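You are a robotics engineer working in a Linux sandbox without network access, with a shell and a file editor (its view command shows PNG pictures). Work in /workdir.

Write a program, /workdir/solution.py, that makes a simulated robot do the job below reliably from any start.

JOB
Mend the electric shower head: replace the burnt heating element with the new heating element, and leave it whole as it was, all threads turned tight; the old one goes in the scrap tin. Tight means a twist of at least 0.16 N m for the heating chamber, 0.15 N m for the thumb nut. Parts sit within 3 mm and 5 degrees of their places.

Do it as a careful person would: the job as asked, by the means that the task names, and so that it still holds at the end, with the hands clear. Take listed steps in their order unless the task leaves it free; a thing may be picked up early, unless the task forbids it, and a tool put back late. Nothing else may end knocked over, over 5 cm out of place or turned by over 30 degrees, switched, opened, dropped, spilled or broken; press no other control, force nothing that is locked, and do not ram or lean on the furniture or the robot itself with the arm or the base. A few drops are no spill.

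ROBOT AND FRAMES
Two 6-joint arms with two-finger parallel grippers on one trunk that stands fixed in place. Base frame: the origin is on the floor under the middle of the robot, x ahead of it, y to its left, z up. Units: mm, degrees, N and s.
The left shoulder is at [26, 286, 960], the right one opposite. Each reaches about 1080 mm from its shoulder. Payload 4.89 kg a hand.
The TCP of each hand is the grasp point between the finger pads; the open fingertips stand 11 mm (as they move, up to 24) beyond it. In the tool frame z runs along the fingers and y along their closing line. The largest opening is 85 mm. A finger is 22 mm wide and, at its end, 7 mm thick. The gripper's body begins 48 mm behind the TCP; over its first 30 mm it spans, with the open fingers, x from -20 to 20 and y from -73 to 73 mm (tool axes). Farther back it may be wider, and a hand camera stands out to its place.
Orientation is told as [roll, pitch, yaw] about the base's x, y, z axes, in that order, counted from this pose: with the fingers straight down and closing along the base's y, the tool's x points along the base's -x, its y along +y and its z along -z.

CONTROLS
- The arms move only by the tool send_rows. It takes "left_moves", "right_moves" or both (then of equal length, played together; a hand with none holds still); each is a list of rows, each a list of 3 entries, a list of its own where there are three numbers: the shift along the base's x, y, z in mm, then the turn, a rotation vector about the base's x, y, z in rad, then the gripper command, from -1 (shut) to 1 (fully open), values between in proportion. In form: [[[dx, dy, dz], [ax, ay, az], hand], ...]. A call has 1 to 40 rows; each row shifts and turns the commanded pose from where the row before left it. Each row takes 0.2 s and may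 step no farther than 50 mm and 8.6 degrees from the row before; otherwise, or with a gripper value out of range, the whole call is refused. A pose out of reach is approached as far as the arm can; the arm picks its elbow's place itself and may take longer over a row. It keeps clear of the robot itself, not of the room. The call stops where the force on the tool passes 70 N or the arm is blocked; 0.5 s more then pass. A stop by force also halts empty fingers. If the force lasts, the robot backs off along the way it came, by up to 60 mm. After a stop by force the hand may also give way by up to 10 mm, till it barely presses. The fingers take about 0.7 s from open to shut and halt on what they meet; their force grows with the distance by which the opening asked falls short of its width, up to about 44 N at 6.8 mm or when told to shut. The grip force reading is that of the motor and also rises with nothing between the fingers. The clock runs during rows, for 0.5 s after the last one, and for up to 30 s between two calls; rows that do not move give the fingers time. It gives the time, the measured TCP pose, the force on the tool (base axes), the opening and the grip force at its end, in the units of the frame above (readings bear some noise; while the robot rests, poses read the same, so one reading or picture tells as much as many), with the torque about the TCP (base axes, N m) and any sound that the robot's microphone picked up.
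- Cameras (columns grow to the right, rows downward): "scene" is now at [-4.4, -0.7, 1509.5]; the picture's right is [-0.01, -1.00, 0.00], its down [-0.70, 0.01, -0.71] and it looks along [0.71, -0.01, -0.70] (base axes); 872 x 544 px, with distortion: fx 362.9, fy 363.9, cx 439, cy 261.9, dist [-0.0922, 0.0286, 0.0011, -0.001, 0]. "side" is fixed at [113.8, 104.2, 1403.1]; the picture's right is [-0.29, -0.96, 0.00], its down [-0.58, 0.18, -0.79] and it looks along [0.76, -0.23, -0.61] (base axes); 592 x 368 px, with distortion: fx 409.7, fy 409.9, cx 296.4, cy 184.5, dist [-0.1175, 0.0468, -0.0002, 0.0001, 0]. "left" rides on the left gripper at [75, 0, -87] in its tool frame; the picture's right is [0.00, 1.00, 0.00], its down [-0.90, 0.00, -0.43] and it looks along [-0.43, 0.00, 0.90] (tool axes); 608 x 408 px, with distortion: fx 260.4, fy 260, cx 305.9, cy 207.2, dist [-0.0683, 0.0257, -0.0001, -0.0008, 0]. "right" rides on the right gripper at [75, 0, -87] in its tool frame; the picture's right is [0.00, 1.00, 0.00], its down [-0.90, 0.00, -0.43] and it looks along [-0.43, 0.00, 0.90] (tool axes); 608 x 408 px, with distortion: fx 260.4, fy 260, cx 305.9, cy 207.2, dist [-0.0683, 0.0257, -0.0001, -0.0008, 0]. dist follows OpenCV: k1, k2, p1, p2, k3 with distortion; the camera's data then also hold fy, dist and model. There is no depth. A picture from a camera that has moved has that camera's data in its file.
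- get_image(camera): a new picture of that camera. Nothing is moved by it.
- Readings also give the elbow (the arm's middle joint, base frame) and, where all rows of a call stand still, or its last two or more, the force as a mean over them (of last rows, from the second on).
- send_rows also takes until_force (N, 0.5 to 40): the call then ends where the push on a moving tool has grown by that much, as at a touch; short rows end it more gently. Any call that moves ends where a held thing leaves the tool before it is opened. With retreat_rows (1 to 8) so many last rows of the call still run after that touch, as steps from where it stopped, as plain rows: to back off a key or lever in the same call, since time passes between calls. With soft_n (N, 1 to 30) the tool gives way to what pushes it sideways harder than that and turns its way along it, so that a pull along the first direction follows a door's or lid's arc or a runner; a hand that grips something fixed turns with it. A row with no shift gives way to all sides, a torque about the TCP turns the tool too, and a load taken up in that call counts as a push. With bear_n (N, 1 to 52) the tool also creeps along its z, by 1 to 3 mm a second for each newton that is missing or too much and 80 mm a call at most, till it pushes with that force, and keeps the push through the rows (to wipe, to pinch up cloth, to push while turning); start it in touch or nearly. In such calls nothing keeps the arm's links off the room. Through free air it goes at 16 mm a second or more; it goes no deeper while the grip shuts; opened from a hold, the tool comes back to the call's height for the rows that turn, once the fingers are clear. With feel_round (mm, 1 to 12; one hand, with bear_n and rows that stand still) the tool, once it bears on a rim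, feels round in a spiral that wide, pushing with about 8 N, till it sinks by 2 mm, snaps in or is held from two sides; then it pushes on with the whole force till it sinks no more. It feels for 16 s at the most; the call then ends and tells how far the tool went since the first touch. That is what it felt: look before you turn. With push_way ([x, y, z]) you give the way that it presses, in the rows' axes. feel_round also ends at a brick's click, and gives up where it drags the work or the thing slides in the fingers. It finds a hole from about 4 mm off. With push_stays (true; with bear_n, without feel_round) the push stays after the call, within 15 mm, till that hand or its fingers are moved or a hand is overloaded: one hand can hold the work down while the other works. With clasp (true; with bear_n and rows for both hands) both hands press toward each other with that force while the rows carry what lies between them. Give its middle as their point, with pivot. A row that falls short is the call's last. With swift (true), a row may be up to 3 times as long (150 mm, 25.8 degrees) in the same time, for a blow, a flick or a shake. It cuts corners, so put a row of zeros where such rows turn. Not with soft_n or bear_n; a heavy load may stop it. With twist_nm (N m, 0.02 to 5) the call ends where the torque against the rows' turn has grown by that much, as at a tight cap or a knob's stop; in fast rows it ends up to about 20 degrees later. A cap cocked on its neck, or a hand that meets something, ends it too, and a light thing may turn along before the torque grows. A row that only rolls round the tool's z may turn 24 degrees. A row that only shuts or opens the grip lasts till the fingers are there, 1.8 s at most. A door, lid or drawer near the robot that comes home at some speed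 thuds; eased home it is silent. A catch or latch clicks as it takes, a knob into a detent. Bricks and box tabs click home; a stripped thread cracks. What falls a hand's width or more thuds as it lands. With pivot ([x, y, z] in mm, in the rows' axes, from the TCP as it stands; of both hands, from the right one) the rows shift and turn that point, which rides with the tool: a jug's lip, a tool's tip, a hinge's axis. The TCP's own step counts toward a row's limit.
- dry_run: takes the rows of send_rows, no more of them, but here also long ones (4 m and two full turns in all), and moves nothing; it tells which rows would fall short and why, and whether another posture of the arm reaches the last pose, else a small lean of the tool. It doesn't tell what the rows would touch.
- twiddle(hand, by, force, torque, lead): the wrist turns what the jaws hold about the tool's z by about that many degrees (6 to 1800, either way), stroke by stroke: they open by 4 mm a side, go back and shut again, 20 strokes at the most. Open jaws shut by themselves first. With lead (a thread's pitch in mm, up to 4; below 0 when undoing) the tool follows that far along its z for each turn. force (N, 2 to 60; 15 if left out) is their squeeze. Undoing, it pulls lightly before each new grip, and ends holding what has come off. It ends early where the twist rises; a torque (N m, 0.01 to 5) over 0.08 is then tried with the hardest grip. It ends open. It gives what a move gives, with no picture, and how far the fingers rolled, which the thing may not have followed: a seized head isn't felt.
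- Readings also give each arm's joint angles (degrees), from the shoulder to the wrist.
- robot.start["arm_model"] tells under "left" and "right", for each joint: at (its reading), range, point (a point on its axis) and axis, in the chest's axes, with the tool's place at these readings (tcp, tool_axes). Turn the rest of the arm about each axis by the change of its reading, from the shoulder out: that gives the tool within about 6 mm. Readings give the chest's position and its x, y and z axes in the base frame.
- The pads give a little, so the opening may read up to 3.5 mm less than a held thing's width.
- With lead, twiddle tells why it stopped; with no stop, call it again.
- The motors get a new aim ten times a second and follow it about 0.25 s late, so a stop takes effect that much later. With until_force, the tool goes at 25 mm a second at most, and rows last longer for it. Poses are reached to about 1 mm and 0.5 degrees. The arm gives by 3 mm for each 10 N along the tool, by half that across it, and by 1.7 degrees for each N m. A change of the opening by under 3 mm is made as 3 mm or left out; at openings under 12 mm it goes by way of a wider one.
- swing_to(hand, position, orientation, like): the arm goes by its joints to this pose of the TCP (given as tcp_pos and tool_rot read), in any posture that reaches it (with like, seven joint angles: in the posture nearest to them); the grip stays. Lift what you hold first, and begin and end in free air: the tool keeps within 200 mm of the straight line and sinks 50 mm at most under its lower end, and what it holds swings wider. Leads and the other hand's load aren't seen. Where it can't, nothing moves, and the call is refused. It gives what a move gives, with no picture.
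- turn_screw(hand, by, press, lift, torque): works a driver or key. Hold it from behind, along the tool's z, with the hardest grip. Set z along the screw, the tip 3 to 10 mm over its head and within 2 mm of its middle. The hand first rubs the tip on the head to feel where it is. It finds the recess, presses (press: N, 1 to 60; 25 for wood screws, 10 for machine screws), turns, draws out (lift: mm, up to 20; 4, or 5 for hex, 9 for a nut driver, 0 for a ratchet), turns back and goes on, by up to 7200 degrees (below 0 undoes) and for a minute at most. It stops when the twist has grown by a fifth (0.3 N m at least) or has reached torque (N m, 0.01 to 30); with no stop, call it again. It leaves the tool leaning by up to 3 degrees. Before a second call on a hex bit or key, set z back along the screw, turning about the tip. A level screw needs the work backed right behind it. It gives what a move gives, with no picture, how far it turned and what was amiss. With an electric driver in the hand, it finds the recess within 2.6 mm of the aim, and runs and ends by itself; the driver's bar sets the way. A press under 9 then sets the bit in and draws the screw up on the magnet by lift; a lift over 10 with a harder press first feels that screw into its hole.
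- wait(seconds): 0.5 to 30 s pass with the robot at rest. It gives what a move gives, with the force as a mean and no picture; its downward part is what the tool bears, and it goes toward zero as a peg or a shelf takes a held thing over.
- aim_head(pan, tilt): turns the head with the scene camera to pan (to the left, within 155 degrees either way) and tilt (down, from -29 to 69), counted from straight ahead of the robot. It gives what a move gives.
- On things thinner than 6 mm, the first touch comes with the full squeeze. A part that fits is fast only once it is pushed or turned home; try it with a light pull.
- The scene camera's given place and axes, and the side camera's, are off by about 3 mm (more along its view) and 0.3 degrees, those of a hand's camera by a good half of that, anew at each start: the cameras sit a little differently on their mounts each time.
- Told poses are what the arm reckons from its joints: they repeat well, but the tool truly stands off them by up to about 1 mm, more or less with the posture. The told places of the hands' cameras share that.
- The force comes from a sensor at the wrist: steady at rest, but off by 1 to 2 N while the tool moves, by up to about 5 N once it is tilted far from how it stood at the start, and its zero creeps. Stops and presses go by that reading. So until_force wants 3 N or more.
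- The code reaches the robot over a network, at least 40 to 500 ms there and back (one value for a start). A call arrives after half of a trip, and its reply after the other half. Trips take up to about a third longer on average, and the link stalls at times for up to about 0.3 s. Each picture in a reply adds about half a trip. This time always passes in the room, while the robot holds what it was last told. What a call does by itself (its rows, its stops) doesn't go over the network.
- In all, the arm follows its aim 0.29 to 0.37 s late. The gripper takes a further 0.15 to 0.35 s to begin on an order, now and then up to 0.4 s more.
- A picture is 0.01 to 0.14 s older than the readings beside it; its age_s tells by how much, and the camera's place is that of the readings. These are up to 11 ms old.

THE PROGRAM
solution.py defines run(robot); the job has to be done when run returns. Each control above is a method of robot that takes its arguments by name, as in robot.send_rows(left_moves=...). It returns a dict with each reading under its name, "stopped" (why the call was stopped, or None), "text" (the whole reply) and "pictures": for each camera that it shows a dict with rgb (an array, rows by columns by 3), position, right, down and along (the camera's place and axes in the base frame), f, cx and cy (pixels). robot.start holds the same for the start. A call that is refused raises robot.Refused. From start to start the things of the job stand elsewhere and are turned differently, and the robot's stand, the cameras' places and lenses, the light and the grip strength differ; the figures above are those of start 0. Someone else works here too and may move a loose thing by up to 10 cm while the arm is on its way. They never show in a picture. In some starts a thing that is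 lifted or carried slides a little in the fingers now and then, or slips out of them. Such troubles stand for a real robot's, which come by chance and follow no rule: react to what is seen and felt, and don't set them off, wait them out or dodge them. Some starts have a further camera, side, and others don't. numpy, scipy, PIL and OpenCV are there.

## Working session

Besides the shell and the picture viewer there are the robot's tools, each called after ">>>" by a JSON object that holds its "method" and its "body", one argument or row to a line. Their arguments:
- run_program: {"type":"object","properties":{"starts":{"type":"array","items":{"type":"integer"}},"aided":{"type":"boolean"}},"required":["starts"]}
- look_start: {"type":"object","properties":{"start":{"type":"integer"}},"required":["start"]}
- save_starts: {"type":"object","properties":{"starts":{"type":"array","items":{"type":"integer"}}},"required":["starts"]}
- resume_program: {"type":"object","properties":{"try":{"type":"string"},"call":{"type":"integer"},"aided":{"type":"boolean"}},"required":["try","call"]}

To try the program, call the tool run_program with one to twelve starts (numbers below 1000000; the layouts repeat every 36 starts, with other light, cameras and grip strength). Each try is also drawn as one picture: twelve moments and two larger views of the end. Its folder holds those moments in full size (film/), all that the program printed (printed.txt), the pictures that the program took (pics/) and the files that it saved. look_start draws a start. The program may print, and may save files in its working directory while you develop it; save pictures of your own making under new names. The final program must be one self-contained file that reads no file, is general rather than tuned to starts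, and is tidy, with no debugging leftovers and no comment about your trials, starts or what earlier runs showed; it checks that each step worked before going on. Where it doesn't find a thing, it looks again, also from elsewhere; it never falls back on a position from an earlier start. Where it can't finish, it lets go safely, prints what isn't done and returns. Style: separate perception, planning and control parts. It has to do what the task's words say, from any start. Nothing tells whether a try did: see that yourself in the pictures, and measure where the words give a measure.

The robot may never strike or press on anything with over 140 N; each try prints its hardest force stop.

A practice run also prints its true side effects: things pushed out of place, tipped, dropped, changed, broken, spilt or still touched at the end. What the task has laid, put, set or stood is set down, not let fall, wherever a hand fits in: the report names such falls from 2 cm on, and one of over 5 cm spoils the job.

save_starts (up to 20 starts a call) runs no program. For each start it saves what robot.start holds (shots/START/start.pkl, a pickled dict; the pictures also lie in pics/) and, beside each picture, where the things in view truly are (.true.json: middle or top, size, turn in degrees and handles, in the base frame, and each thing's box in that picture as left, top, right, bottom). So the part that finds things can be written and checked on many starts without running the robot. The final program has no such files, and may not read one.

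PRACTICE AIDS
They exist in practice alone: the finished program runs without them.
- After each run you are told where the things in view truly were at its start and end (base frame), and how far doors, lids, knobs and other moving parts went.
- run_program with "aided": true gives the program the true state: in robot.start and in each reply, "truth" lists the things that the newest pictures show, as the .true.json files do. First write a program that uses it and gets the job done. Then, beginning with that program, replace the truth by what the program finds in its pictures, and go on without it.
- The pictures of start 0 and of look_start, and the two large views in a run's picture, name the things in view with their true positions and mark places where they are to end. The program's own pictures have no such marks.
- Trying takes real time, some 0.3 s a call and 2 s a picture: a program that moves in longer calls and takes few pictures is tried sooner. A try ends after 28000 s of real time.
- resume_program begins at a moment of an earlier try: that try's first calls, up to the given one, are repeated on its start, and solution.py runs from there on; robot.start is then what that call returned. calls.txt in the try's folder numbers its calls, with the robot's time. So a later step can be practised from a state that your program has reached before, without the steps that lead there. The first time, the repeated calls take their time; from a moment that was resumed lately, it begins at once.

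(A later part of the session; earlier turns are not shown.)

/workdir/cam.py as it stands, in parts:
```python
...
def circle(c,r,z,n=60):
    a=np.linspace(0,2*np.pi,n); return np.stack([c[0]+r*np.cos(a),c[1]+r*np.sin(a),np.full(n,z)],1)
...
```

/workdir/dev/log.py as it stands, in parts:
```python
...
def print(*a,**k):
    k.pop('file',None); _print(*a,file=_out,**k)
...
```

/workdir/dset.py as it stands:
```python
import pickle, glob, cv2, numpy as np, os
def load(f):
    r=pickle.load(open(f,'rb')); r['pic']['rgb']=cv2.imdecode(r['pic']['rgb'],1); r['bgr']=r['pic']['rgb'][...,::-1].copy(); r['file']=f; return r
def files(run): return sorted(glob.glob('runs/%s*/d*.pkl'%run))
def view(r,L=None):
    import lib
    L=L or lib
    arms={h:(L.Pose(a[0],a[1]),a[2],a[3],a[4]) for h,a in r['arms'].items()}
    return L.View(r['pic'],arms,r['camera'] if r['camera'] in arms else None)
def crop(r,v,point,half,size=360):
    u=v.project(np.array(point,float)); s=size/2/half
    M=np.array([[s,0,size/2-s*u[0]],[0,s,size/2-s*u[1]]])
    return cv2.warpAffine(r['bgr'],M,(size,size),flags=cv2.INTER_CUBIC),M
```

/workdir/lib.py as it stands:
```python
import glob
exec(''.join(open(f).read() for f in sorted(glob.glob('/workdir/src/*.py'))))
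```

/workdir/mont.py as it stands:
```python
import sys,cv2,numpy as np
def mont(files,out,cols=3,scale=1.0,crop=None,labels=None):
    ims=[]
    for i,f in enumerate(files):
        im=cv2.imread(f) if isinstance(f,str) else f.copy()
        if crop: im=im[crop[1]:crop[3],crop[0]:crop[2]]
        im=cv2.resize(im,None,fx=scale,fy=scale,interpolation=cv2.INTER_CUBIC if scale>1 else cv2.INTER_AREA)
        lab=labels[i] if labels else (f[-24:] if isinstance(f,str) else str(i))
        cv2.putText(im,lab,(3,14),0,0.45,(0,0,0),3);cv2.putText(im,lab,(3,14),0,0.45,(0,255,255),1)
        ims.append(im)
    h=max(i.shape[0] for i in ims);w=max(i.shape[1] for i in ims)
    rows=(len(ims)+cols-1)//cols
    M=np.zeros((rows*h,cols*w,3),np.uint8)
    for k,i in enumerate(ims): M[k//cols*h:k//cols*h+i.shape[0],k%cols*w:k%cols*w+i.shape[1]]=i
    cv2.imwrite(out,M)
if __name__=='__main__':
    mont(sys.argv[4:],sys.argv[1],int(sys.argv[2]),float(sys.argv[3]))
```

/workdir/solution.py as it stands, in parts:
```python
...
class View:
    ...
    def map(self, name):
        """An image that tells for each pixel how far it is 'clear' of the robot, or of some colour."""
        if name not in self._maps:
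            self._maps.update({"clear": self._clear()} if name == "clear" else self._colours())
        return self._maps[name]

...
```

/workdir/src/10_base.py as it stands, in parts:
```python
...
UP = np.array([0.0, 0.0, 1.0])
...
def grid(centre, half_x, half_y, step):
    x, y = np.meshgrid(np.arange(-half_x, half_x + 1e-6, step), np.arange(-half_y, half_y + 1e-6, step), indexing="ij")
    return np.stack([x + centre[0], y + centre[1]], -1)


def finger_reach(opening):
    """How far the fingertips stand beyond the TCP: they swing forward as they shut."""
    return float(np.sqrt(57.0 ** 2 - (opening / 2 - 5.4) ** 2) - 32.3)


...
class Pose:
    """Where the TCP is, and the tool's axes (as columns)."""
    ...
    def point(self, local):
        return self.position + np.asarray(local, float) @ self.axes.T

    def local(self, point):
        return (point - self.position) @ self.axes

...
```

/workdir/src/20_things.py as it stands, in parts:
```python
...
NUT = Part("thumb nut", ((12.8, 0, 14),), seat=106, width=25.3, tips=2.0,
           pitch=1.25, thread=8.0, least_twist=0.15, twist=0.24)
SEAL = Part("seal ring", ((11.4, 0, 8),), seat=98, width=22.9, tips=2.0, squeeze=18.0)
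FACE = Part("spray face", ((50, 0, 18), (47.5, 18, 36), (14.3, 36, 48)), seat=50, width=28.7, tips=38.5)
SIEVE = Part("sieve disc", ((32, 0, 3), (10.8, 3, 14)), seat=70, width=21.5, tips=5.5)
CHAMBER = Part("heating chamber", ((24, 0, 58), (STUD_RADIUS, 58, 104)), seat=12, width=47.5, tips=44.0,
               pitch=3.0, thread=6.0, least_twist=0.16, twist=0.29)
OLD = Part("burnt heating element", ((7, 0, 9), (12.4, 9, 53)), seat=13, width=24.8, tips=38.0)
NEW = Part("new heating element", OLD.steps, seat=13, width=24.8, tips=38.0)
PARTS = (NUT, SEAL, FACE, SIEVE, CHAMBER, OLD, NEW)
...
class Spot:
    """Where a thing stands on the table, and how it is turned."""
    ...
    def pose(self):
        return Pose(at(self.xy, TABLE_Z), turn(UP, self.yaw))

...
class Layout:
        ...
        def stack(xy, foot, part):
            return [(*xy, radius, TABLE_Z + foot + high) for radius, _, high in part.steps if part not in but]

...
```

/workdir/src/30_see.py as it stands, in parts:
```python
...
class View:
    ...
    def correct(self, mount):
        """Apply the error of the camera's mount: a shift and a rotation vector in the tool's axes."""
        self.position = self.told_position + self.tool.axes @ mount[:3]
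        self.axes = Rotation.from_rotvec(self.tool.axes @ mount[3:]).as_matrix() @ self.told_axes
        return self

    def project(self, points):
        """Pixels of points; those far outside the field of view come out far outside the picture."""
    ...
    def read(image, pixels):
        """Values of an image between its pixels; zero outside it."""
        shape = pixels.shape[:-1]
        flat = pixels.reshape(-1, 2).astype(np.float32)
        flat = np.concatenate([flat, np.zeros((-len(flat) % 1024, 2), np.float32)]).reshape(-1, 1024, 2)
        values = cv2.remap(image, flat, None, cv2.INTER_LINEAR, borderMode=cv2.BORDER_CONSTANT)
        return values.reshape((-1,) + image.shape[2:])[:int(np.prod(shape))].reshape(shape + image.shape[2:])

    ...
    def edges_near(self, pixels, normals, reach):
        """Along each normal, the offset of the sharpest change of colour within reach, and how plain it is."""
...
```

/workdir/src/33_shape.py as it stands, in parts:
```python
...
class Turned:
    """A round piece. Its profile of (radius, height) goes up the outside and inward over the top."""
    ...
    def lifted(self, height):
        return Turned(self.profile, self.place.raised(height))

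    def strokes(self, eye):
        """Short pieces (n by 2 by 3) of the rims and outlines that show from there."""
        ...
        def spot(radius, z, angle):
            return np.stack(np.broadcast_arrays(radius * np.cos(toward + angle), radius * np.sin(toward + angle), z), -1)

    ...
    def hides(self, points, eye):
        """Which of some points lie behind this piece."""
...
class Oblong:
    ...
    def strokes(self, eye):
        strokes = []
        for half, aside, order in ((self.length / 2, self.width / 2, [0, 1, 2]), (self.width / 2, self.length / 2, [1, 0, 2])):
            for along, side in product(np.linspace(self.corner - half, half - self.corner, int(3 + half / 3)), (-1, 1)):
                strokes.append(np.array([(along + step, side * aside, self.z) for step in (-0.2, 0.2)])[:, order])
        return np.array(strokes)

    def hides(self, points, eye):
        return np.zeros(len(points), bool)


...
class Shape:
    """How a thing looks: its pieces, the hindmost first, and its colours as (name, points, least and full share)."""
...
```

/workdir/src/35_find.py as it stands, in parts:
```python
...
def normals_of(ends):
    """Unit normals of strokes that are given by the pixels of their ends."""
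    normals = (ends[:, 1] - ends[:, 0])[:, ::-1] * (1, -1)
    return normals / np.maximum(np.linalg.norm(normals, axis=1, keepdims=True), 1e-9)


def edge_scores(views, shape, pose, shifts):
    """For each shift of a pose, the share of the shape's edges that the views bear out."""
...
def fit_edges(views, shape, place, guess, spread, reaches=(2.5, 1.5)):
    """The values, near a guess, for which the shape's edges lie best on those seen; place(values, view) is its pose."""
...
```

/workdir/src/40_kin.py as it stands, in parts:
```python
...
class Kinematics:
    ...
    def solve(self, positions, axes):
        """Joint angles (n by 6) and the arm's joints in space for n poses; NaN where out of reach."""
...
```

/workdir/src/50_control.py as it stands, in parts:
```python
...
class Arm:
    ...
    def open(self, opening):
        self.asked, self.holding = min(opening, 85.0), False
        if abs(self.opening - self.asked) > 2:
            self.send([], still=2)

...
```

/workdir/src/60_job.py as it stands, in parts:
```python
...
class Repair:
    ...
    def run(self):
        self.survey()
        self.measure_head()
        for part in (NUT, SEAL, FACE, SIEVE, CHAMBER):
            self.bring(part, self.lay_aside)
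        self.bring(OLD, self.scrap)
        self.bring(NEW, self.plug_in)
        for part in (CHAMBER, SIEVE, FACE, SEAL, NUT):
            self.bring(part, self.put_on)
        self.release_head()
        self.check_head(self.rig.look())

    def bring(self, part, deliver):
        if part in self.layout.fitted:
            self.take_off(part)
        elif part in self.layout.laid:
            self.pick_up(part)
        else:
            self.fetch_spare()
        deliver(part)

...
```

View /workdir/v/m1.png

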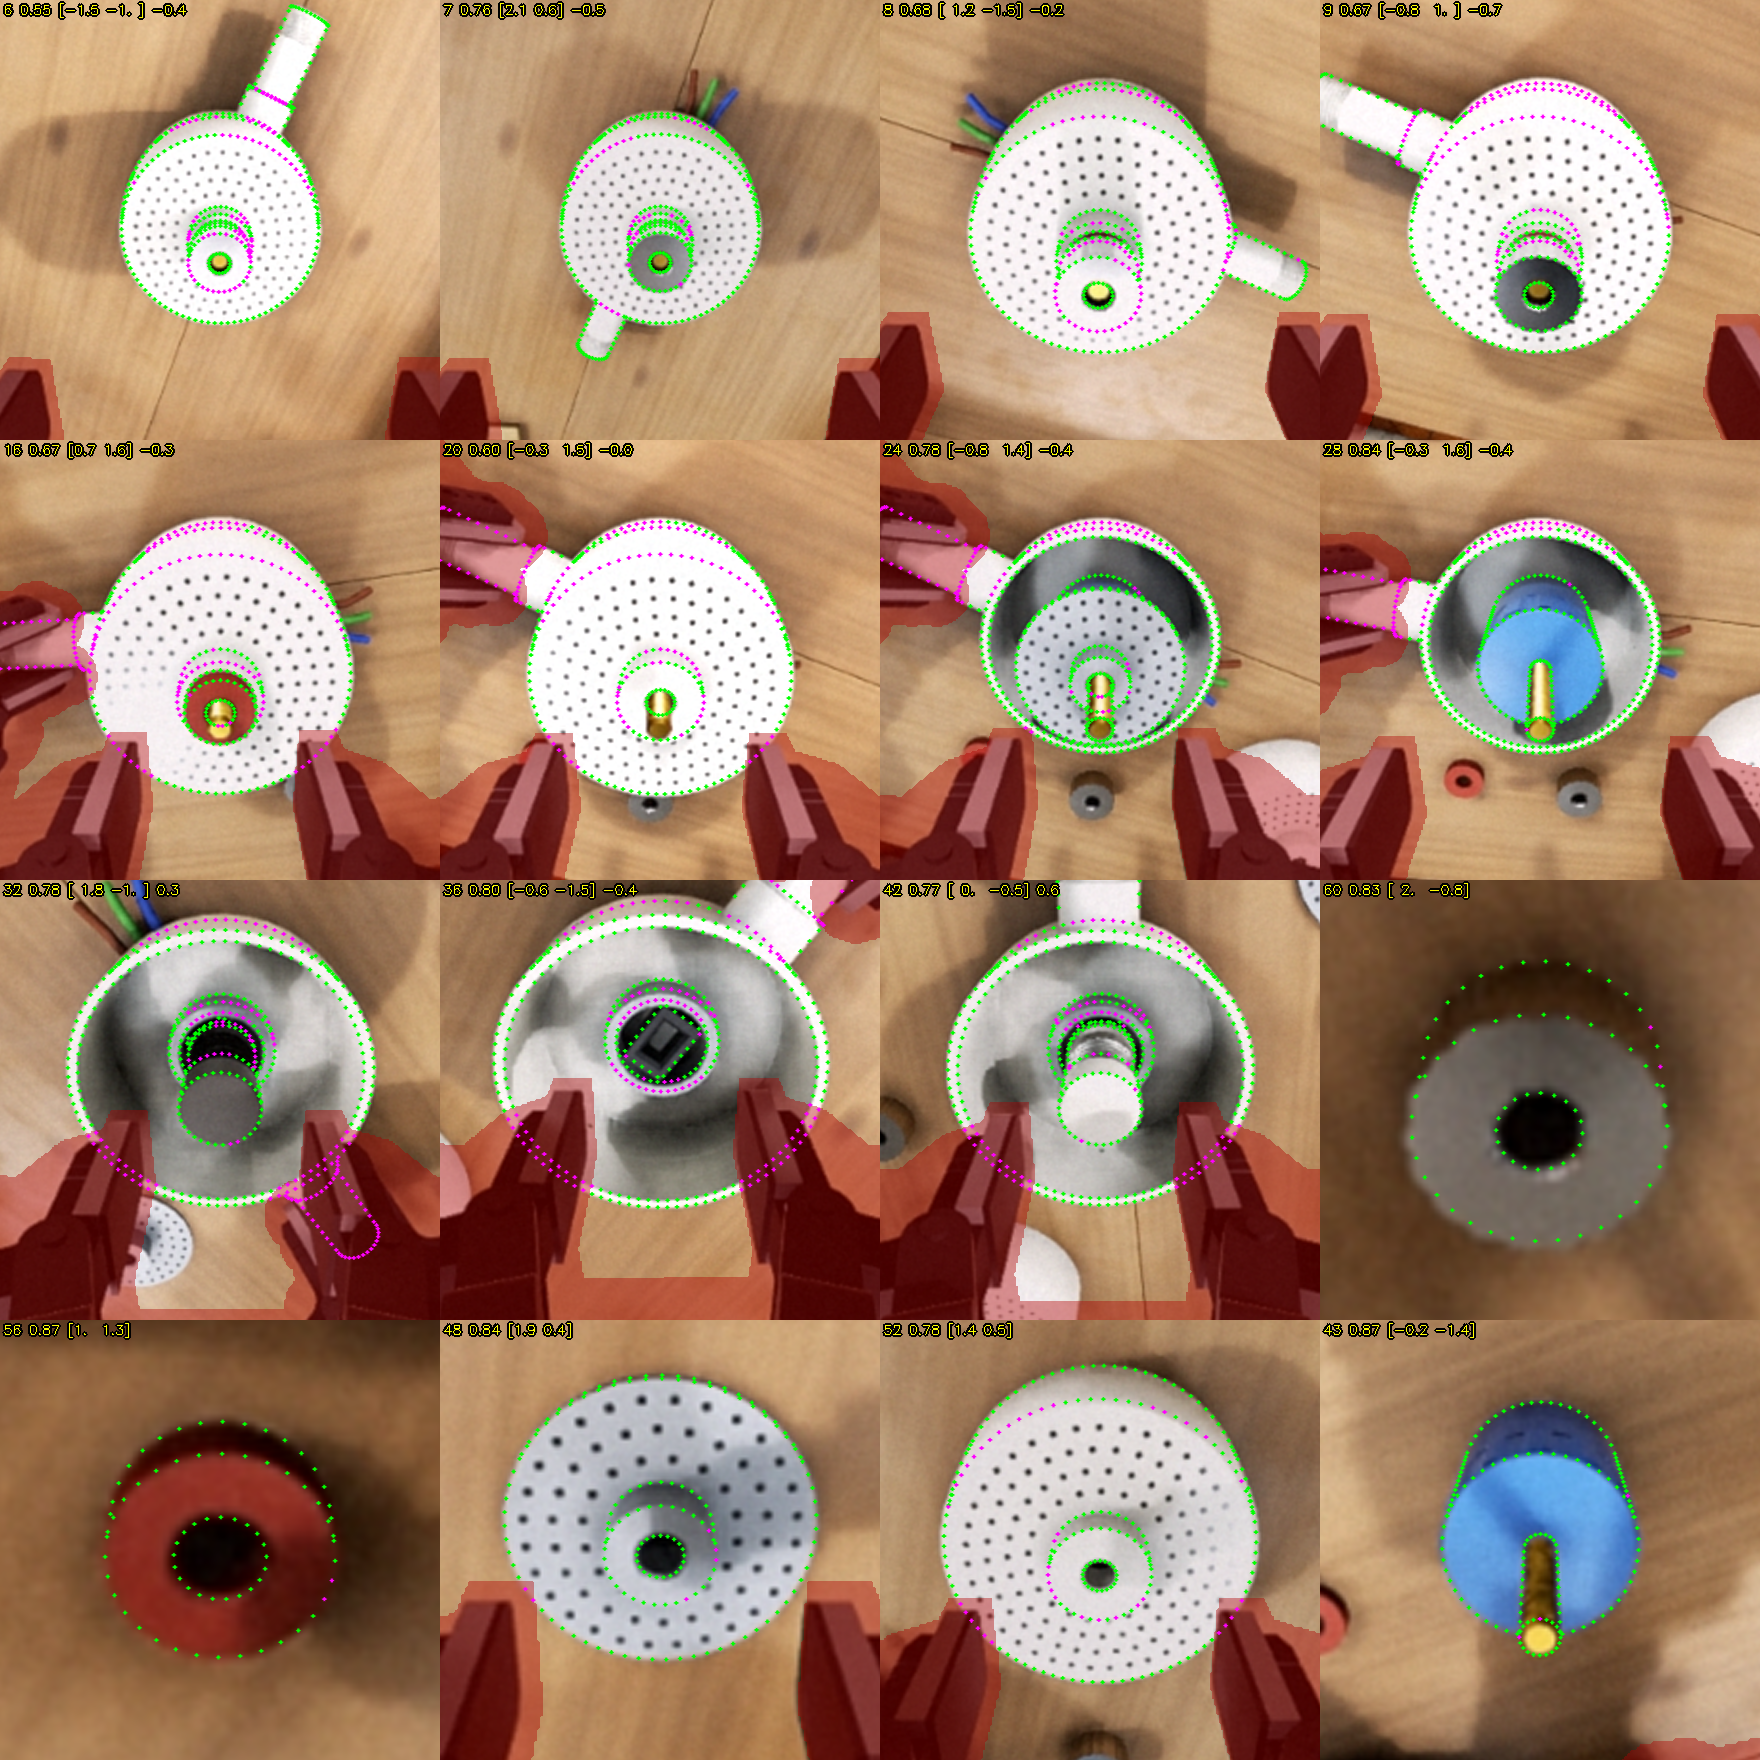

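```bash
cd /workdir && cat > ba.py <<'E'
# offline: calibrate each run with everything seen, then solve for the rims' radii and heights
from lib import *
import lib
from dset import *
from mont import mont
BY={p.name:p for p in PARTS}
RUNS=sorted(glob.glob('runs/016_start*')+glob.glob('runs/014_start*')+glob.glob('runs/011_start0'))
def recs(run): return [load(f) for f in sorted(glob.glob(run+'/d*.pkl'))]
def shifts(h,st=1.0):
    g=grid((0,0),h,h,st).reshape(-1,2); return np.column_stack([g,np.zeros(len(g))])
def calib(views,shape,spot,sm=(1.6,1.6,2.5),sr=0.003):
    def place(x,view):
        view.correct(x[3:]); return Spot(x[:2],x[2]).pose
    x=fit_edges(views,shape,place,[*spot.xy,spot.yaw,0,0,0,0,0,0],np.array([5,5,5,*sm,sr,sr,sr]),(4,2.5,1.5,1.5))
    for v in views: v.correct(x[3:])
    return Spot(x[:2],x[2]),x[3:]
if __name__=='__main__':
  SH=Shape((PIPE,Turned(((0,0),(44,0),(48,12),(50,26),(50,50),(48.8,68),(46,86),(0,86))))+tuple(p.lifted(q.seat) for q in (FACE,SEAL,NUT) for p in PIECES[q][(q is FACE):]))
  import time
  for run in RUNS:
    R=[load(run+'/d%03d.pkl'%i) for i in (6,7,8,9)]
    V=[view(r) for r in R]; t=time.time()
    sp,m=calib(V,SH,Spot(*R[-1]['head']))
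    print(run,(sp.xy-R[-1]['head'][0]).round(2),round(sp.yaw-R[-1]['head'][1],2),m[:3].round(2),np.degrees(m[3:]).round(2),[round(edge_scores([v],SH,sp.pose,np.zeros((1,3)))[0],2) for v in V],round(time.time()-t,1))
E
python3 ba.py
```

```text
runs/011_start0 [ 0.3  -0.01] -0.11 [-3.37 -0.27  1.06] [-0.12  0.04  0.  ] [np.float64(0.57), np.float64(0.76), np.float64(0.62), np.float64(0.67)] 0.3
runs/014_start2 [-0.42  0.05] -0.24 [-1.13 -0.61  2.01] [0.  0.2 0. ] [np.float64(0.66), np.float64(0.72), np.float64(0.7), np.float64(0.62)] 0.3
runs/014_start3 [-0.16  0.49] -0.4 [ 0.11 -1.51  1.83] [-0.17  0.08  0.03] [np.float64(0.65), np.float64(0.77), np.float64(0.69), np.float64(0.72)] 0.3
runs/014_start4 [0.65 0.31] -0.53 [-2.32  1.74  0.49] [ 0.09  0.23 -0.02] [np.float64(0.61), np.float64(0.75), np.float64(0.58), np.float64(0.63)] 0.3
runs/014_start5 [-1.    0.18] -0.1 [-0.68  0.64  0.88] [-0.18  0.24 -0.01] [np.float64(0.62), np.float64(0.73), np.float64(0.65), np.float64(0.65)] 0.3
runs/016_start10 [ 0.79 -0.53] -0.23 [-1.12 -0.6   3.61] [ 0.01  0.19 -0.  ] [np.float64(0.61), np.float64(0.73), np.float64(0.64), np.float64(0.7)] 0.3
runs/016_start11 [-0.02 -0.68] -0.51 [-1.06  0.55  6.66] [-0.13  0.1  -0.  ] [np.float64(0.63), np.float64(0.81), np.float64(0.67), np.float64(0.68)] 0.3
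runs/016_start12 [ 0.63 -0.49] 0.11 [ 2.43 -2.27 -1.01] [-0.19  0.1   0.04] [np.float64(0.57), np.float64(0.77), np.float64(0.68), np.float64(0.63)] 0.4
runs/016_start13 [ 0.49 -0.45] 0.2 [-1.17 -0.44  1.64] [ 0.03  0.17 -0.01] [np.float64(0.6), np.float64(0.78), np.float64(0.64), np.float64(0.66)] 0.3
runs/016_start14 [-0.19 -0.06] -0.32 [-0.69  0.98  0.64] [ 0.09  0.01 -0.01] [np.float64(0.59), np.float64(0.75), np.float64(0.6), np.float64(0.68)] 0.3
runs/016_start15 [0.11 1.08] 0.21 [-0.97 -1.46  5.95] [-0.26  0.03  0.03] [np.float64(0.53), np.float64(0.7), np.float64(0.57), np.float64(0.62)] 0.4
runs/016_start16 [-0.61 -0.95] 0.14 [-1.3   0.14  3.08] [ 0.18 -0.06 -0.  ] [np.float64(0.63), np.float64(0.76), np.float64(0.64), np.float64(0.63)] 0.3
runs/016_start17 [-0.36  0.33] -0.64 [ 2.08  0.86 -1.07] [-0.15  0.21 -0.01] [np.float64(0.71), np.float64(0.77), np.float64(0.68), np.float64(0.7)] 0.3
runs/016_start6 [-0.56 -0.24] -0.18 [-2.45  1.11  2.43] [-0.12 -0.02 -0.02] [np.float64(0.68), np.float64(0.74), np.float64(0.66), np.float64(0.71)] 0.3
runs/016_start7 [-0.09  0.51] -0.4 [-1.21  0.47  2.67] [-0.12  0.24 -0.01] [np.float64(0.59), np.float64(0.79), np.float64(0.66), np.float64(0.66)] 0.3
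runs/016_start8 [ 0.53 -0.94] 0.08 [-0.6  -1.    3.17] [-0.08  0.05  0.01] [np.float64(0.65), np.float64(0.7), np.float64(0.71), np.float64(0.64)] 0.3
runs/016_start9 [ 0.26 -0.21] -0.42 [-1.64  1.13  2.38] [-0.1  -0.06 -0.01] [np.float64(0.54), np.float64(0.75), np.float64(0.66), np.float64(0.63)] 0.3
```

```bash
cd /workdir && cat > ba2.py <<'E'
from ba import *
import scipy.sparse as sps, scipy.sparse.linalg as spl, pickle, sys
G=dict(b0=44,b1=48,b2=50,b3=50,bin=46.8,bz1=12,bz2=26,f0=50,f1=48.8,f2=46,fz=36,hub=14.3,hubhole=4.7,nut=12.7,nuthole=4.3,nutz=14,seal=11.4,sealhole=4.6,sealz=8,
 sv=32,svz=2.5,svhub=10.8,svhole=4.6,svtop=14,ch=24,chz=58,stud=4,studz=104,ring=20,ringin=16,ringz=22,el=12.4,elz=53,elz2=39,elz1=13,collar=13,collarz=64,pipe=10.5,pipez=106,hubz=48)
FIX=set('bz1 bz2'.split())
class T(Turned):
    pass
def mk(prof,lift=0,place=None):
    t=Turned(tuple(tuple(G[a] if isinstance(a,str) else a for a in p) for p in prof),place or Pose(UP*lift,np.eye(3)))
    object.__setattr__(t,'names',prof); return t
def dr(r,lo,hi,hole,lift):
    top=G[hi] if isinstance(hi,str) else hi
    return mk(((0,lo),(r,lo),(r,hi),(hole,hi))+(((hole,top-3),) if hole else ()),lift)
def part(p,l):
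    if p is NUT: return [dr('nut',0,'nutz','nuthole',l)]
    if p is SEAL: return [dr('seal',0,'sealz','sealhole',l)]
    if p is FACE: return [mk(((0,0),('f0',0),('f1',18),('f2','fz'),(0,'fz')),l),dr('hub',36,'hubz','hubhole',l)]
    if p is SIEVE: return [dr('sv',0,'svz',0,l),dr('svhub',2.5,'svtop','svhole',l)]
    if p is CHAMBER: return [dr('ch',0,'chz',0,l),dr('stud',58,'studz',0,l)]
    return [dr('el',9,'elz1',0,l),dr('el','elz2','elz',0,l)]
def head(fit):
    P=[mk((('collar',52),('collar','collarz'),('pipe','collarz'),('pipe','pipez'),(0,'pipez')),place=PIPE.place)]
    low=((0,-50),('b0',-50),('b1',-38),('b2',-24))
    if FACE in fit:
        P+=[mk(low+(('f0',0),('f1',18),('f2','fz'),(0,'fz')),50),part(FACE,50)[1]]
    else:
        P+=[mk(low+(('b3',0),('bin',0),('bin',-5)),50)]
        if CHAMBER in fit: P+=part(CHAMBER,12)[:1]
        else: P+=[dr('ring',12,'ringz','ringin',0)]+sum([part(p,13) for p in (OLD,NEW) if p in fit],[])
        if SIEVE in fit: P+=part(SIEVE,70)
    for p in (SEAL,NUT):
        if p in fit: P+=part(p,p.seat)
    if CHAMBER in fit and NUT not in fit:
        top=max(p.seat+p.height for p in fit if p is not CHAMBER) if SIEVE in fit else 70
        P+=[dr('stud',top-12,'studz',0,12)]
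    return P
def tagged(P,eye):
    S=np.zeros((0,2,3)); tag=np.zeros(0,int)
    for i,p in enumerate(P):
        s=p.strokes(eye); S=np.concatenate([S,s]); tag=np.concatenate([tag,np.full(len(s),i)])
        k=~p.hides(S.mean(1),eye); S=S[k]; tag=tag[k]
    return S,tag
obs=[]  # (run,view,kind,spotkey)
spots={}; mounts={}
for run in RUNS:
    mounts[run]=np.zeros(6)
    for f in sorted(glob.glob(run+'/d*.pkl'))[5:]:
        r=load(f)
        if r['held'] or r['camera']!='right' or not r['where'] or 'scrap' in r['where']: continue
        w=r['where']; v=view(r); v.map('clear'); v.bgr=r['bgr']
        if 'pick_up' in w or 'lay_aside' in w:
            p=[q for q in PARTS if q.name.endswith(w.split('(')[1].split(')')[0])][0]
            key=(run,p.name); spots[key]=np.array([*r['truth'][p.name]['centre'][:2],0.]); obs.append((run,v,p,key,f))
        elif w.endswith('fetch_spare'): continue
        else:
            key=(run,'m' if 'measure' in w else f); spots[key]=np.array([*r['head'][0],r['head'][1]],float); obs.append((run,v,[BY[n] for n in r['fitted']],key,f))
SH=Shape(tuple(head(PARTS)))
for run in RUNS:
    V=[o[1] for o in obs if o[3]==(run,'m')]; s=spots[run,'m']; sp,m=calib(V,SH,Spot(s[:2],s[2])); mounts[run]=m; spots[run,'m']=np.array([*sp.xy,sp.yaw])
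names=list(G)+['bias']; G0=dict(G); G['bias']=0.; G0['bias']=0.
idx={n:i for i,n in enumerate(names)}; n=len(idx)
for run in RUNS: idx[run]=n; n+=6
for k in spots: idx[k]=n; n+=3
for it,reach in enumerate((4,3,2,1.5,1.5,1.5)):
    A=[];B=[];stat={}
    for run,v,what,key,f in obs:
        v.correct(mounts[run]); s=spots[key]; pose=Spot(s[:2],s[2]).pose
        P=head(what) if isinstance(what,list) else part(what,0)
        S,tag=tagged(P,pose.local(v.position)); e=v.project(pose.point(S)); N=normals_of(e); off,pl=v.edges_near(e.mean(1),N,reach)
        k=pl>0.3; S,tag,N,off,pl,u=S[k],tag[k],N[k],off[k],pl[k],e.mean(1)[k]
        if not len(S): continue
        pts=S.mean(1); J=np.zeros((len(pts),n)); W=pose.point(pts); u0=v.project(W)
        def d(W2): return np.sum((v.project(W2)-u0)*N,1)
        sign=np.sign((v.read(v.rgb,u+N*(off+1.5)[:,None])-v.read(v.rgb,u+N*(off-1.5)[:,None])).sum(1))
        J[:,idx['bias']]=-sign; off=off+sign*G['bias']
        for j in range(3):
            s2=s.copy(); s2[j]+=.01; J[:,idx[key]+j]=d(Spot(s2[:2],s2[2]).pose.point(pts))/.01
        for j in range(6):
            m=mounts[run].copy(); h=.01 if j<3 else 1e-4; m[j]+=h; v.correct(m); J[:,idx[run]+j]=d(W)/h
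        v.correct(mounts[run])
        for i,p in enumerate(P):
            k=np.flatnonzero(tag==i)
            if not len(k): continue
            L=p.place.local(pts[k]); r=np.hypot(L[:,0],L[:,1]); rz=np.stack([r,L[:,2]],1); pr=np.array(p.profile,float)
            Wr=W.copy(); Wr[k]=pose.point(p.place.point(L*(1+.01/r[:,None]*[1,1,0]))); Wz=W.copy(); Wz[k]=pose.point(p.place.point(L+[0,0,.01]))
            D=(d(Wr)[k]/.01,d(Wz)[k]/.01)
            run_=np.diff(pr,axis=0); t=np.clip(np.sum((rz[:,None]-pr[:-1])*run_,2)/np.sum(run_**2,1),0,1); seg=np.argmin(np.linalg.norm(pr[:-1]+t[...,None]*run_-rz[:,None],axis=2),1); t=t[np.arange(len(k)),seg]
            for a,(sg,tt) in enumerate(zip(seg,t)):
                for vert,wt in ((sg,1-tt),(sg+1,tt)):
                    for c in (0,1):
                        nm=p.names[vert][c]
                        if isinstance(nm,str):
                            J[k[a],idx[nm]]+=wt*D[c][a]
                            if wt>.9: stat.setdefault(nm,[]).append(off[k[a]])
        w=pl/0.4/np.sqrt(1+(off/(0.4*reach))**2)
        A.append(sps.csr_matrix(J*w[:,None])); B.append(off*w)
    A=sps.vstack(A);B=np.concatenate(B)
    pr=np.zeros(n);pv=np.zeros(n)
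    for nm in names: pr[idx[nm]]=1/(.01 if nm in FIX else .1 if nm in('hubz','fz','nutz','sealz','svtop','chz','studz','elz') and 'free' not in sys.argv else 1.5); pv[idx[nm]]=G0[nm]-G[nm]
    for run in RUNS: pr[idx[run]:idx[run]+6]=1/np.array([1.6,1.6,2.5,.003,.003,.003]); pv[idx[run]:idx[run]+6]=-mounts[run]
    for k in spots: pr[idx[k]:idx[k]+3]=.1
    pr*=4
    H=(A.T@A).toarray()+np.diag(pr**2); dx=np.linalg.solve(H,A.T@B+pr**2*pv)
    for nm in names: G[nm]+=dx[idx[nm]]
    for run in RUNS: mounts[run]=mounts[run]+dx[idx[run]:idx[run]+6]
    for k in spots: spots[k]=spots[k]+dx[idx[k]:idx[k]+3]
    print(it,len(B),np.sqrt(np.mean(B**2)).round(3),flush=True)
for nm in names: print('%-9s %.2f (%.1f) n %d mad %.2f'%(nm,G[nm],G0[nm],len(stat.get(nm,[])),np.median(np.abs(stat.get(nm,[0])))))
M=np.array(list(mounts.values())); M[:,3:]=np.degrees(M[:,3:]); print(M.round(2)); print(M.mean(0).round(2),M.std(0).round(2))
pickle.dump((G,mounts,spots),open('v/ba.pkl','wb'))
E
time python3 ba2.py
```

```text
0 102206 1.978
1 100530 1.253
2 99397 0.86
3 98184 0.703
4 98172 0.694
5 98171 0.692
b0        43.95 (44.0) n 0 mad 0.00
b1        49.66 (48.0) n 4776 mad 0.16
b2        50.39 (50.0) n 2780 mad 0.18
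b3        50.32 (50.0) n 7207 mad 0.13
bin       46.79 (46.8) n 7122 mad 0.18
bz1       12.00 (12.0) n 0 mad 0.00
bz2       26.00 (26.0) n 0 mad 0.00
f0        50.20 (50.0) n 2502 mad 0.13
f1        48.79 (48.8) n 336 mad 0.14
f2        47.07 (46.0) n 12465 mad 0.20
fz        35.60 (36.0) n 12465 mad 0.20
hub       14.30 (14.3) n 6579 mad 0.33
hubhole   4.68 (4.7) n 987 mad 0.58
nut       12.89 (12.7) n 6383 mad 0.30
nuthole   4.54 (4.3) n 3318 mad 0.61
nutz      14.05 (14.0) n 7655 mad 0.42
seal      11.43 (11.4) n 4461 mad 0.29
sealhole  4.78 (4.6) n 992 mad 0.51
sealz     7.99 (8.0) n 3066 mad 0.33
sv        32.02 (32.0) n 4568 mad 0.25
svz       2.64 (2.5) n 3328 mad 0.19
svhub     11.00 (10.8) n 2148 mad 0.20
svhole    4.85 (4.6) n 972 mad 0.46
svtop     13.91 (14.0) n 2370 mad 0.29
ch        23.89 (24.0) n 4236 mad 0.18
chz       57.98 (58.0) n 2648 mad 0.16
stud      3.76 (4.0) n 3885 mad 0.57
studz     103.31 (104.0) n 2623 mad 0.60
ring      19.54 (20.0) n 1841 mad 0.17
ringin    15.52 (16.0) n 1089 mad 0.20
ringz     25.73 (22.0) n 2281 mad 0.18
el        12.29 (12.4) n 2228 mad 0.38
elz       52.92 (53.0) n 882 mad 0.32
elz2      41.23 (39.0) n 412 mad 0.22
elz1      11.50 (13.0) n 544 mad 0.48
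collar    13.05 (13.0) n 1501 mad 0.28
collarz   62.35 (64.0) n 1647 mad 0.29
pipe      10.49 (10.5) n 1908 mad 0.28
pipez     106.19 (106.0) n 1762 mad 0.27
hubz      47.80 (48.0) n 5004 mad 0.39
bias      0.01 (0.0) n 0 mad 0.00
[[-1.99 -0.15 -0.79 -0.08 -0.16 -0.  ]
 [ 0.35 -0.71  0.19 -0.03 -0.04  0.01]
 [ 1.61 -1.45  0.44 -0.17 -0.2   0.02]
 [-0.38  1.53 -1.77  0.01 -0.08 -0.02]
 [ 0.73  0.49 -0.99 -0.23  0.03 -0.01]
 [ 0.29 -0.66  1.79  0.   -0.02  0.01]
 [-0.09  0.48  4.85 -0.16 -0.03 -0.01]
 [ 3.94 -1.76 -3.26 -0.03 -0.08  0.02]
 [ 0.38 -0.58  0.11  0.01 -0.11  0.01]
 [ 0.52  0.44 -1.33 -0.06 -0.14 -0.01]
 [ 0.97 -1.13  3.62 -0.17 -0.27  0.01]
 [ 0.2   0.27  1.22  0.21 -0.29 -0.  ]
 [ 3.05  1.06 -2.72 -0.11  0.09 -0.01]
 [-1.16  1.15  0.6  -0.11 -0.22 -0.02]
 [ 0.42  0.57  0.85 -0.1  -0.03 -0.01]
 [ 0.61 -0.95  1.35 -0.07 -0.11  0.01]
 [-0.13  1.33  0.27 -0.04 -0.26 -0.02]]
[ 0.55 -0.    0.26 -0.07 -0.11 -0.  ] [1.34 0.98 2.   0.1  0.11 0.01]
real	0m31.197s
user	0m32.372s
sys	0m2.170s
```

```bash
cd /workdir && cat > t_b.py <<'E'
from ba import *
import pickle
G,mounts,spots=pickle.load(open('v/ba.pkl','rb'))
run='runs/016_start10'; ims=[];lab=[]
for i in (9,36,13,17,21,25,29,33,39,34,35,37):
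    r=load(run+'/d%03d.pkl'%i); v=view(r).correct(mounts[run]); im=cv2.resize(np.clip((r['bgr']/255.)**.7*255,0,255).astype(np.uint8),None,fx=1.5,fy=1.5,interpolation=cv2.INTER_CUBIC)
    cl=cv2.resize(v.map('clear'),None,fx=1.5,fy=1.5)>.5
    cs,_=cv2.findContours(cl.astype(np.uint8),cv2.RETR_LIST,cv2.CHAIN_APPROX_NONE); cv2.drawContours(im,cs,-1,(0,255,0),1)
    ims.append(im[130:612,150:760]); lab.append('%d %s'%(i,r['where']))
mont(ims,'v/m1.png',3,1,None,lab)
E
python3 t_b.py
```

```text
(no output)
```

View /workdir/v/m1.png

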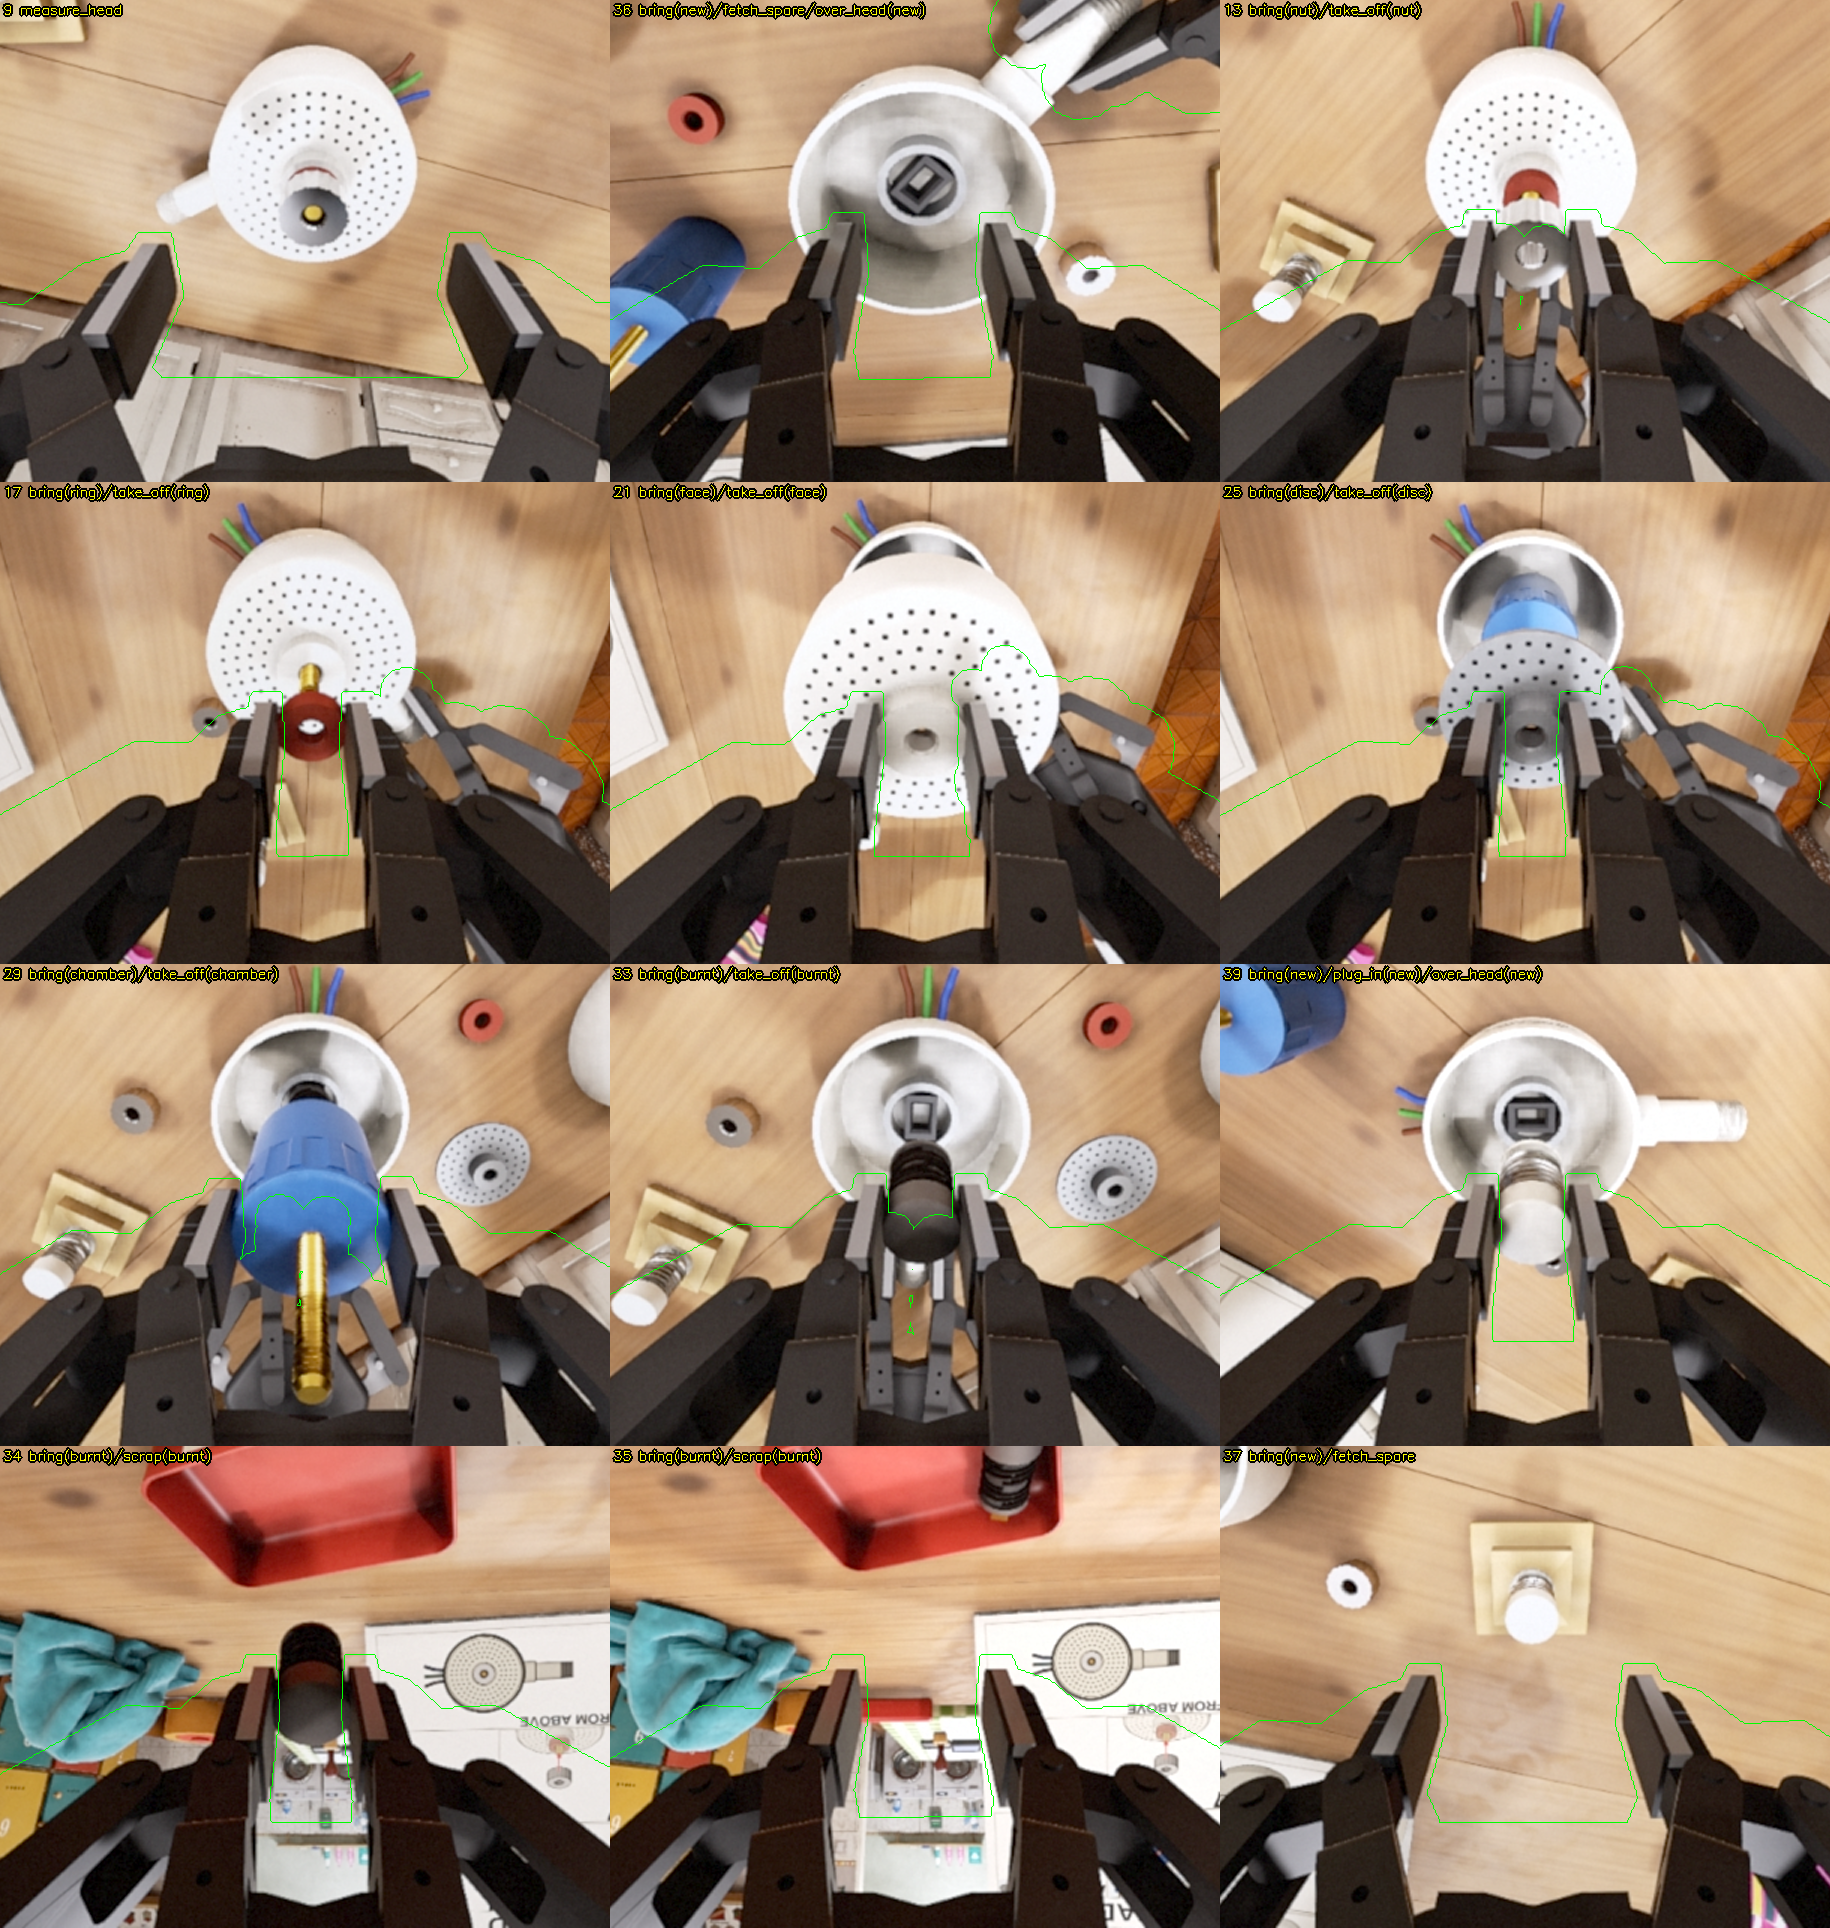

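```bash
cd /workdir && cat > t_c.py <<'E'
from ba import *
import pickle
G,mounts,spots=pickle.load(open('v/ba.pkl','rb'))
# orthographic views of the near face of the right finger, averaged over runs
ims=[];lab=[]
for i,X in ((9,11),(37,11),(36,11),(25,11),(9,14),(37,14),(36,14),(25,14)):
    acc=[]
    for run in RUNS:
        try: r=load(run+'/d%03d.pkl'%i)
        except: continue
        v=view(r).correct(mounts[run]); op=r['arms']['right'][2]
        if abs(op-{9:85,37:60,36:40,25:21.5}[i])>1.5: continue
        y,z=np.meshgrid(np.arange(-20,60,.2),np.arange(15,-85,-.2))
        P=np.dstack([0*y+X,y+op/2,z+finger_reach(op)])
        acc.append(v.read(v.rgb,v.project(v.tool.point(P))))
    im=(np.percentile(acc,75,axis=0)[...,::-1]**.6*255).astype(np.uint8).copy()
    for k in range(0,500,50): cv2.line(im,(0,k+25),(400,k+25),(0,255,0),1)
    for k in range(0,400,50): cv2.line(im,(k,0),(k,500),(0,255,0),1)
    cv2.circle(im,(100,75),4,(0,0,255),-1)
    ims.append(im); lab.append('%d x%d n%d'%(i,X,len(acc)))
mont(ims,'v/m1.png',4,1,None,lab)
E
python3 t_c.py
```

```text
(no output)
```

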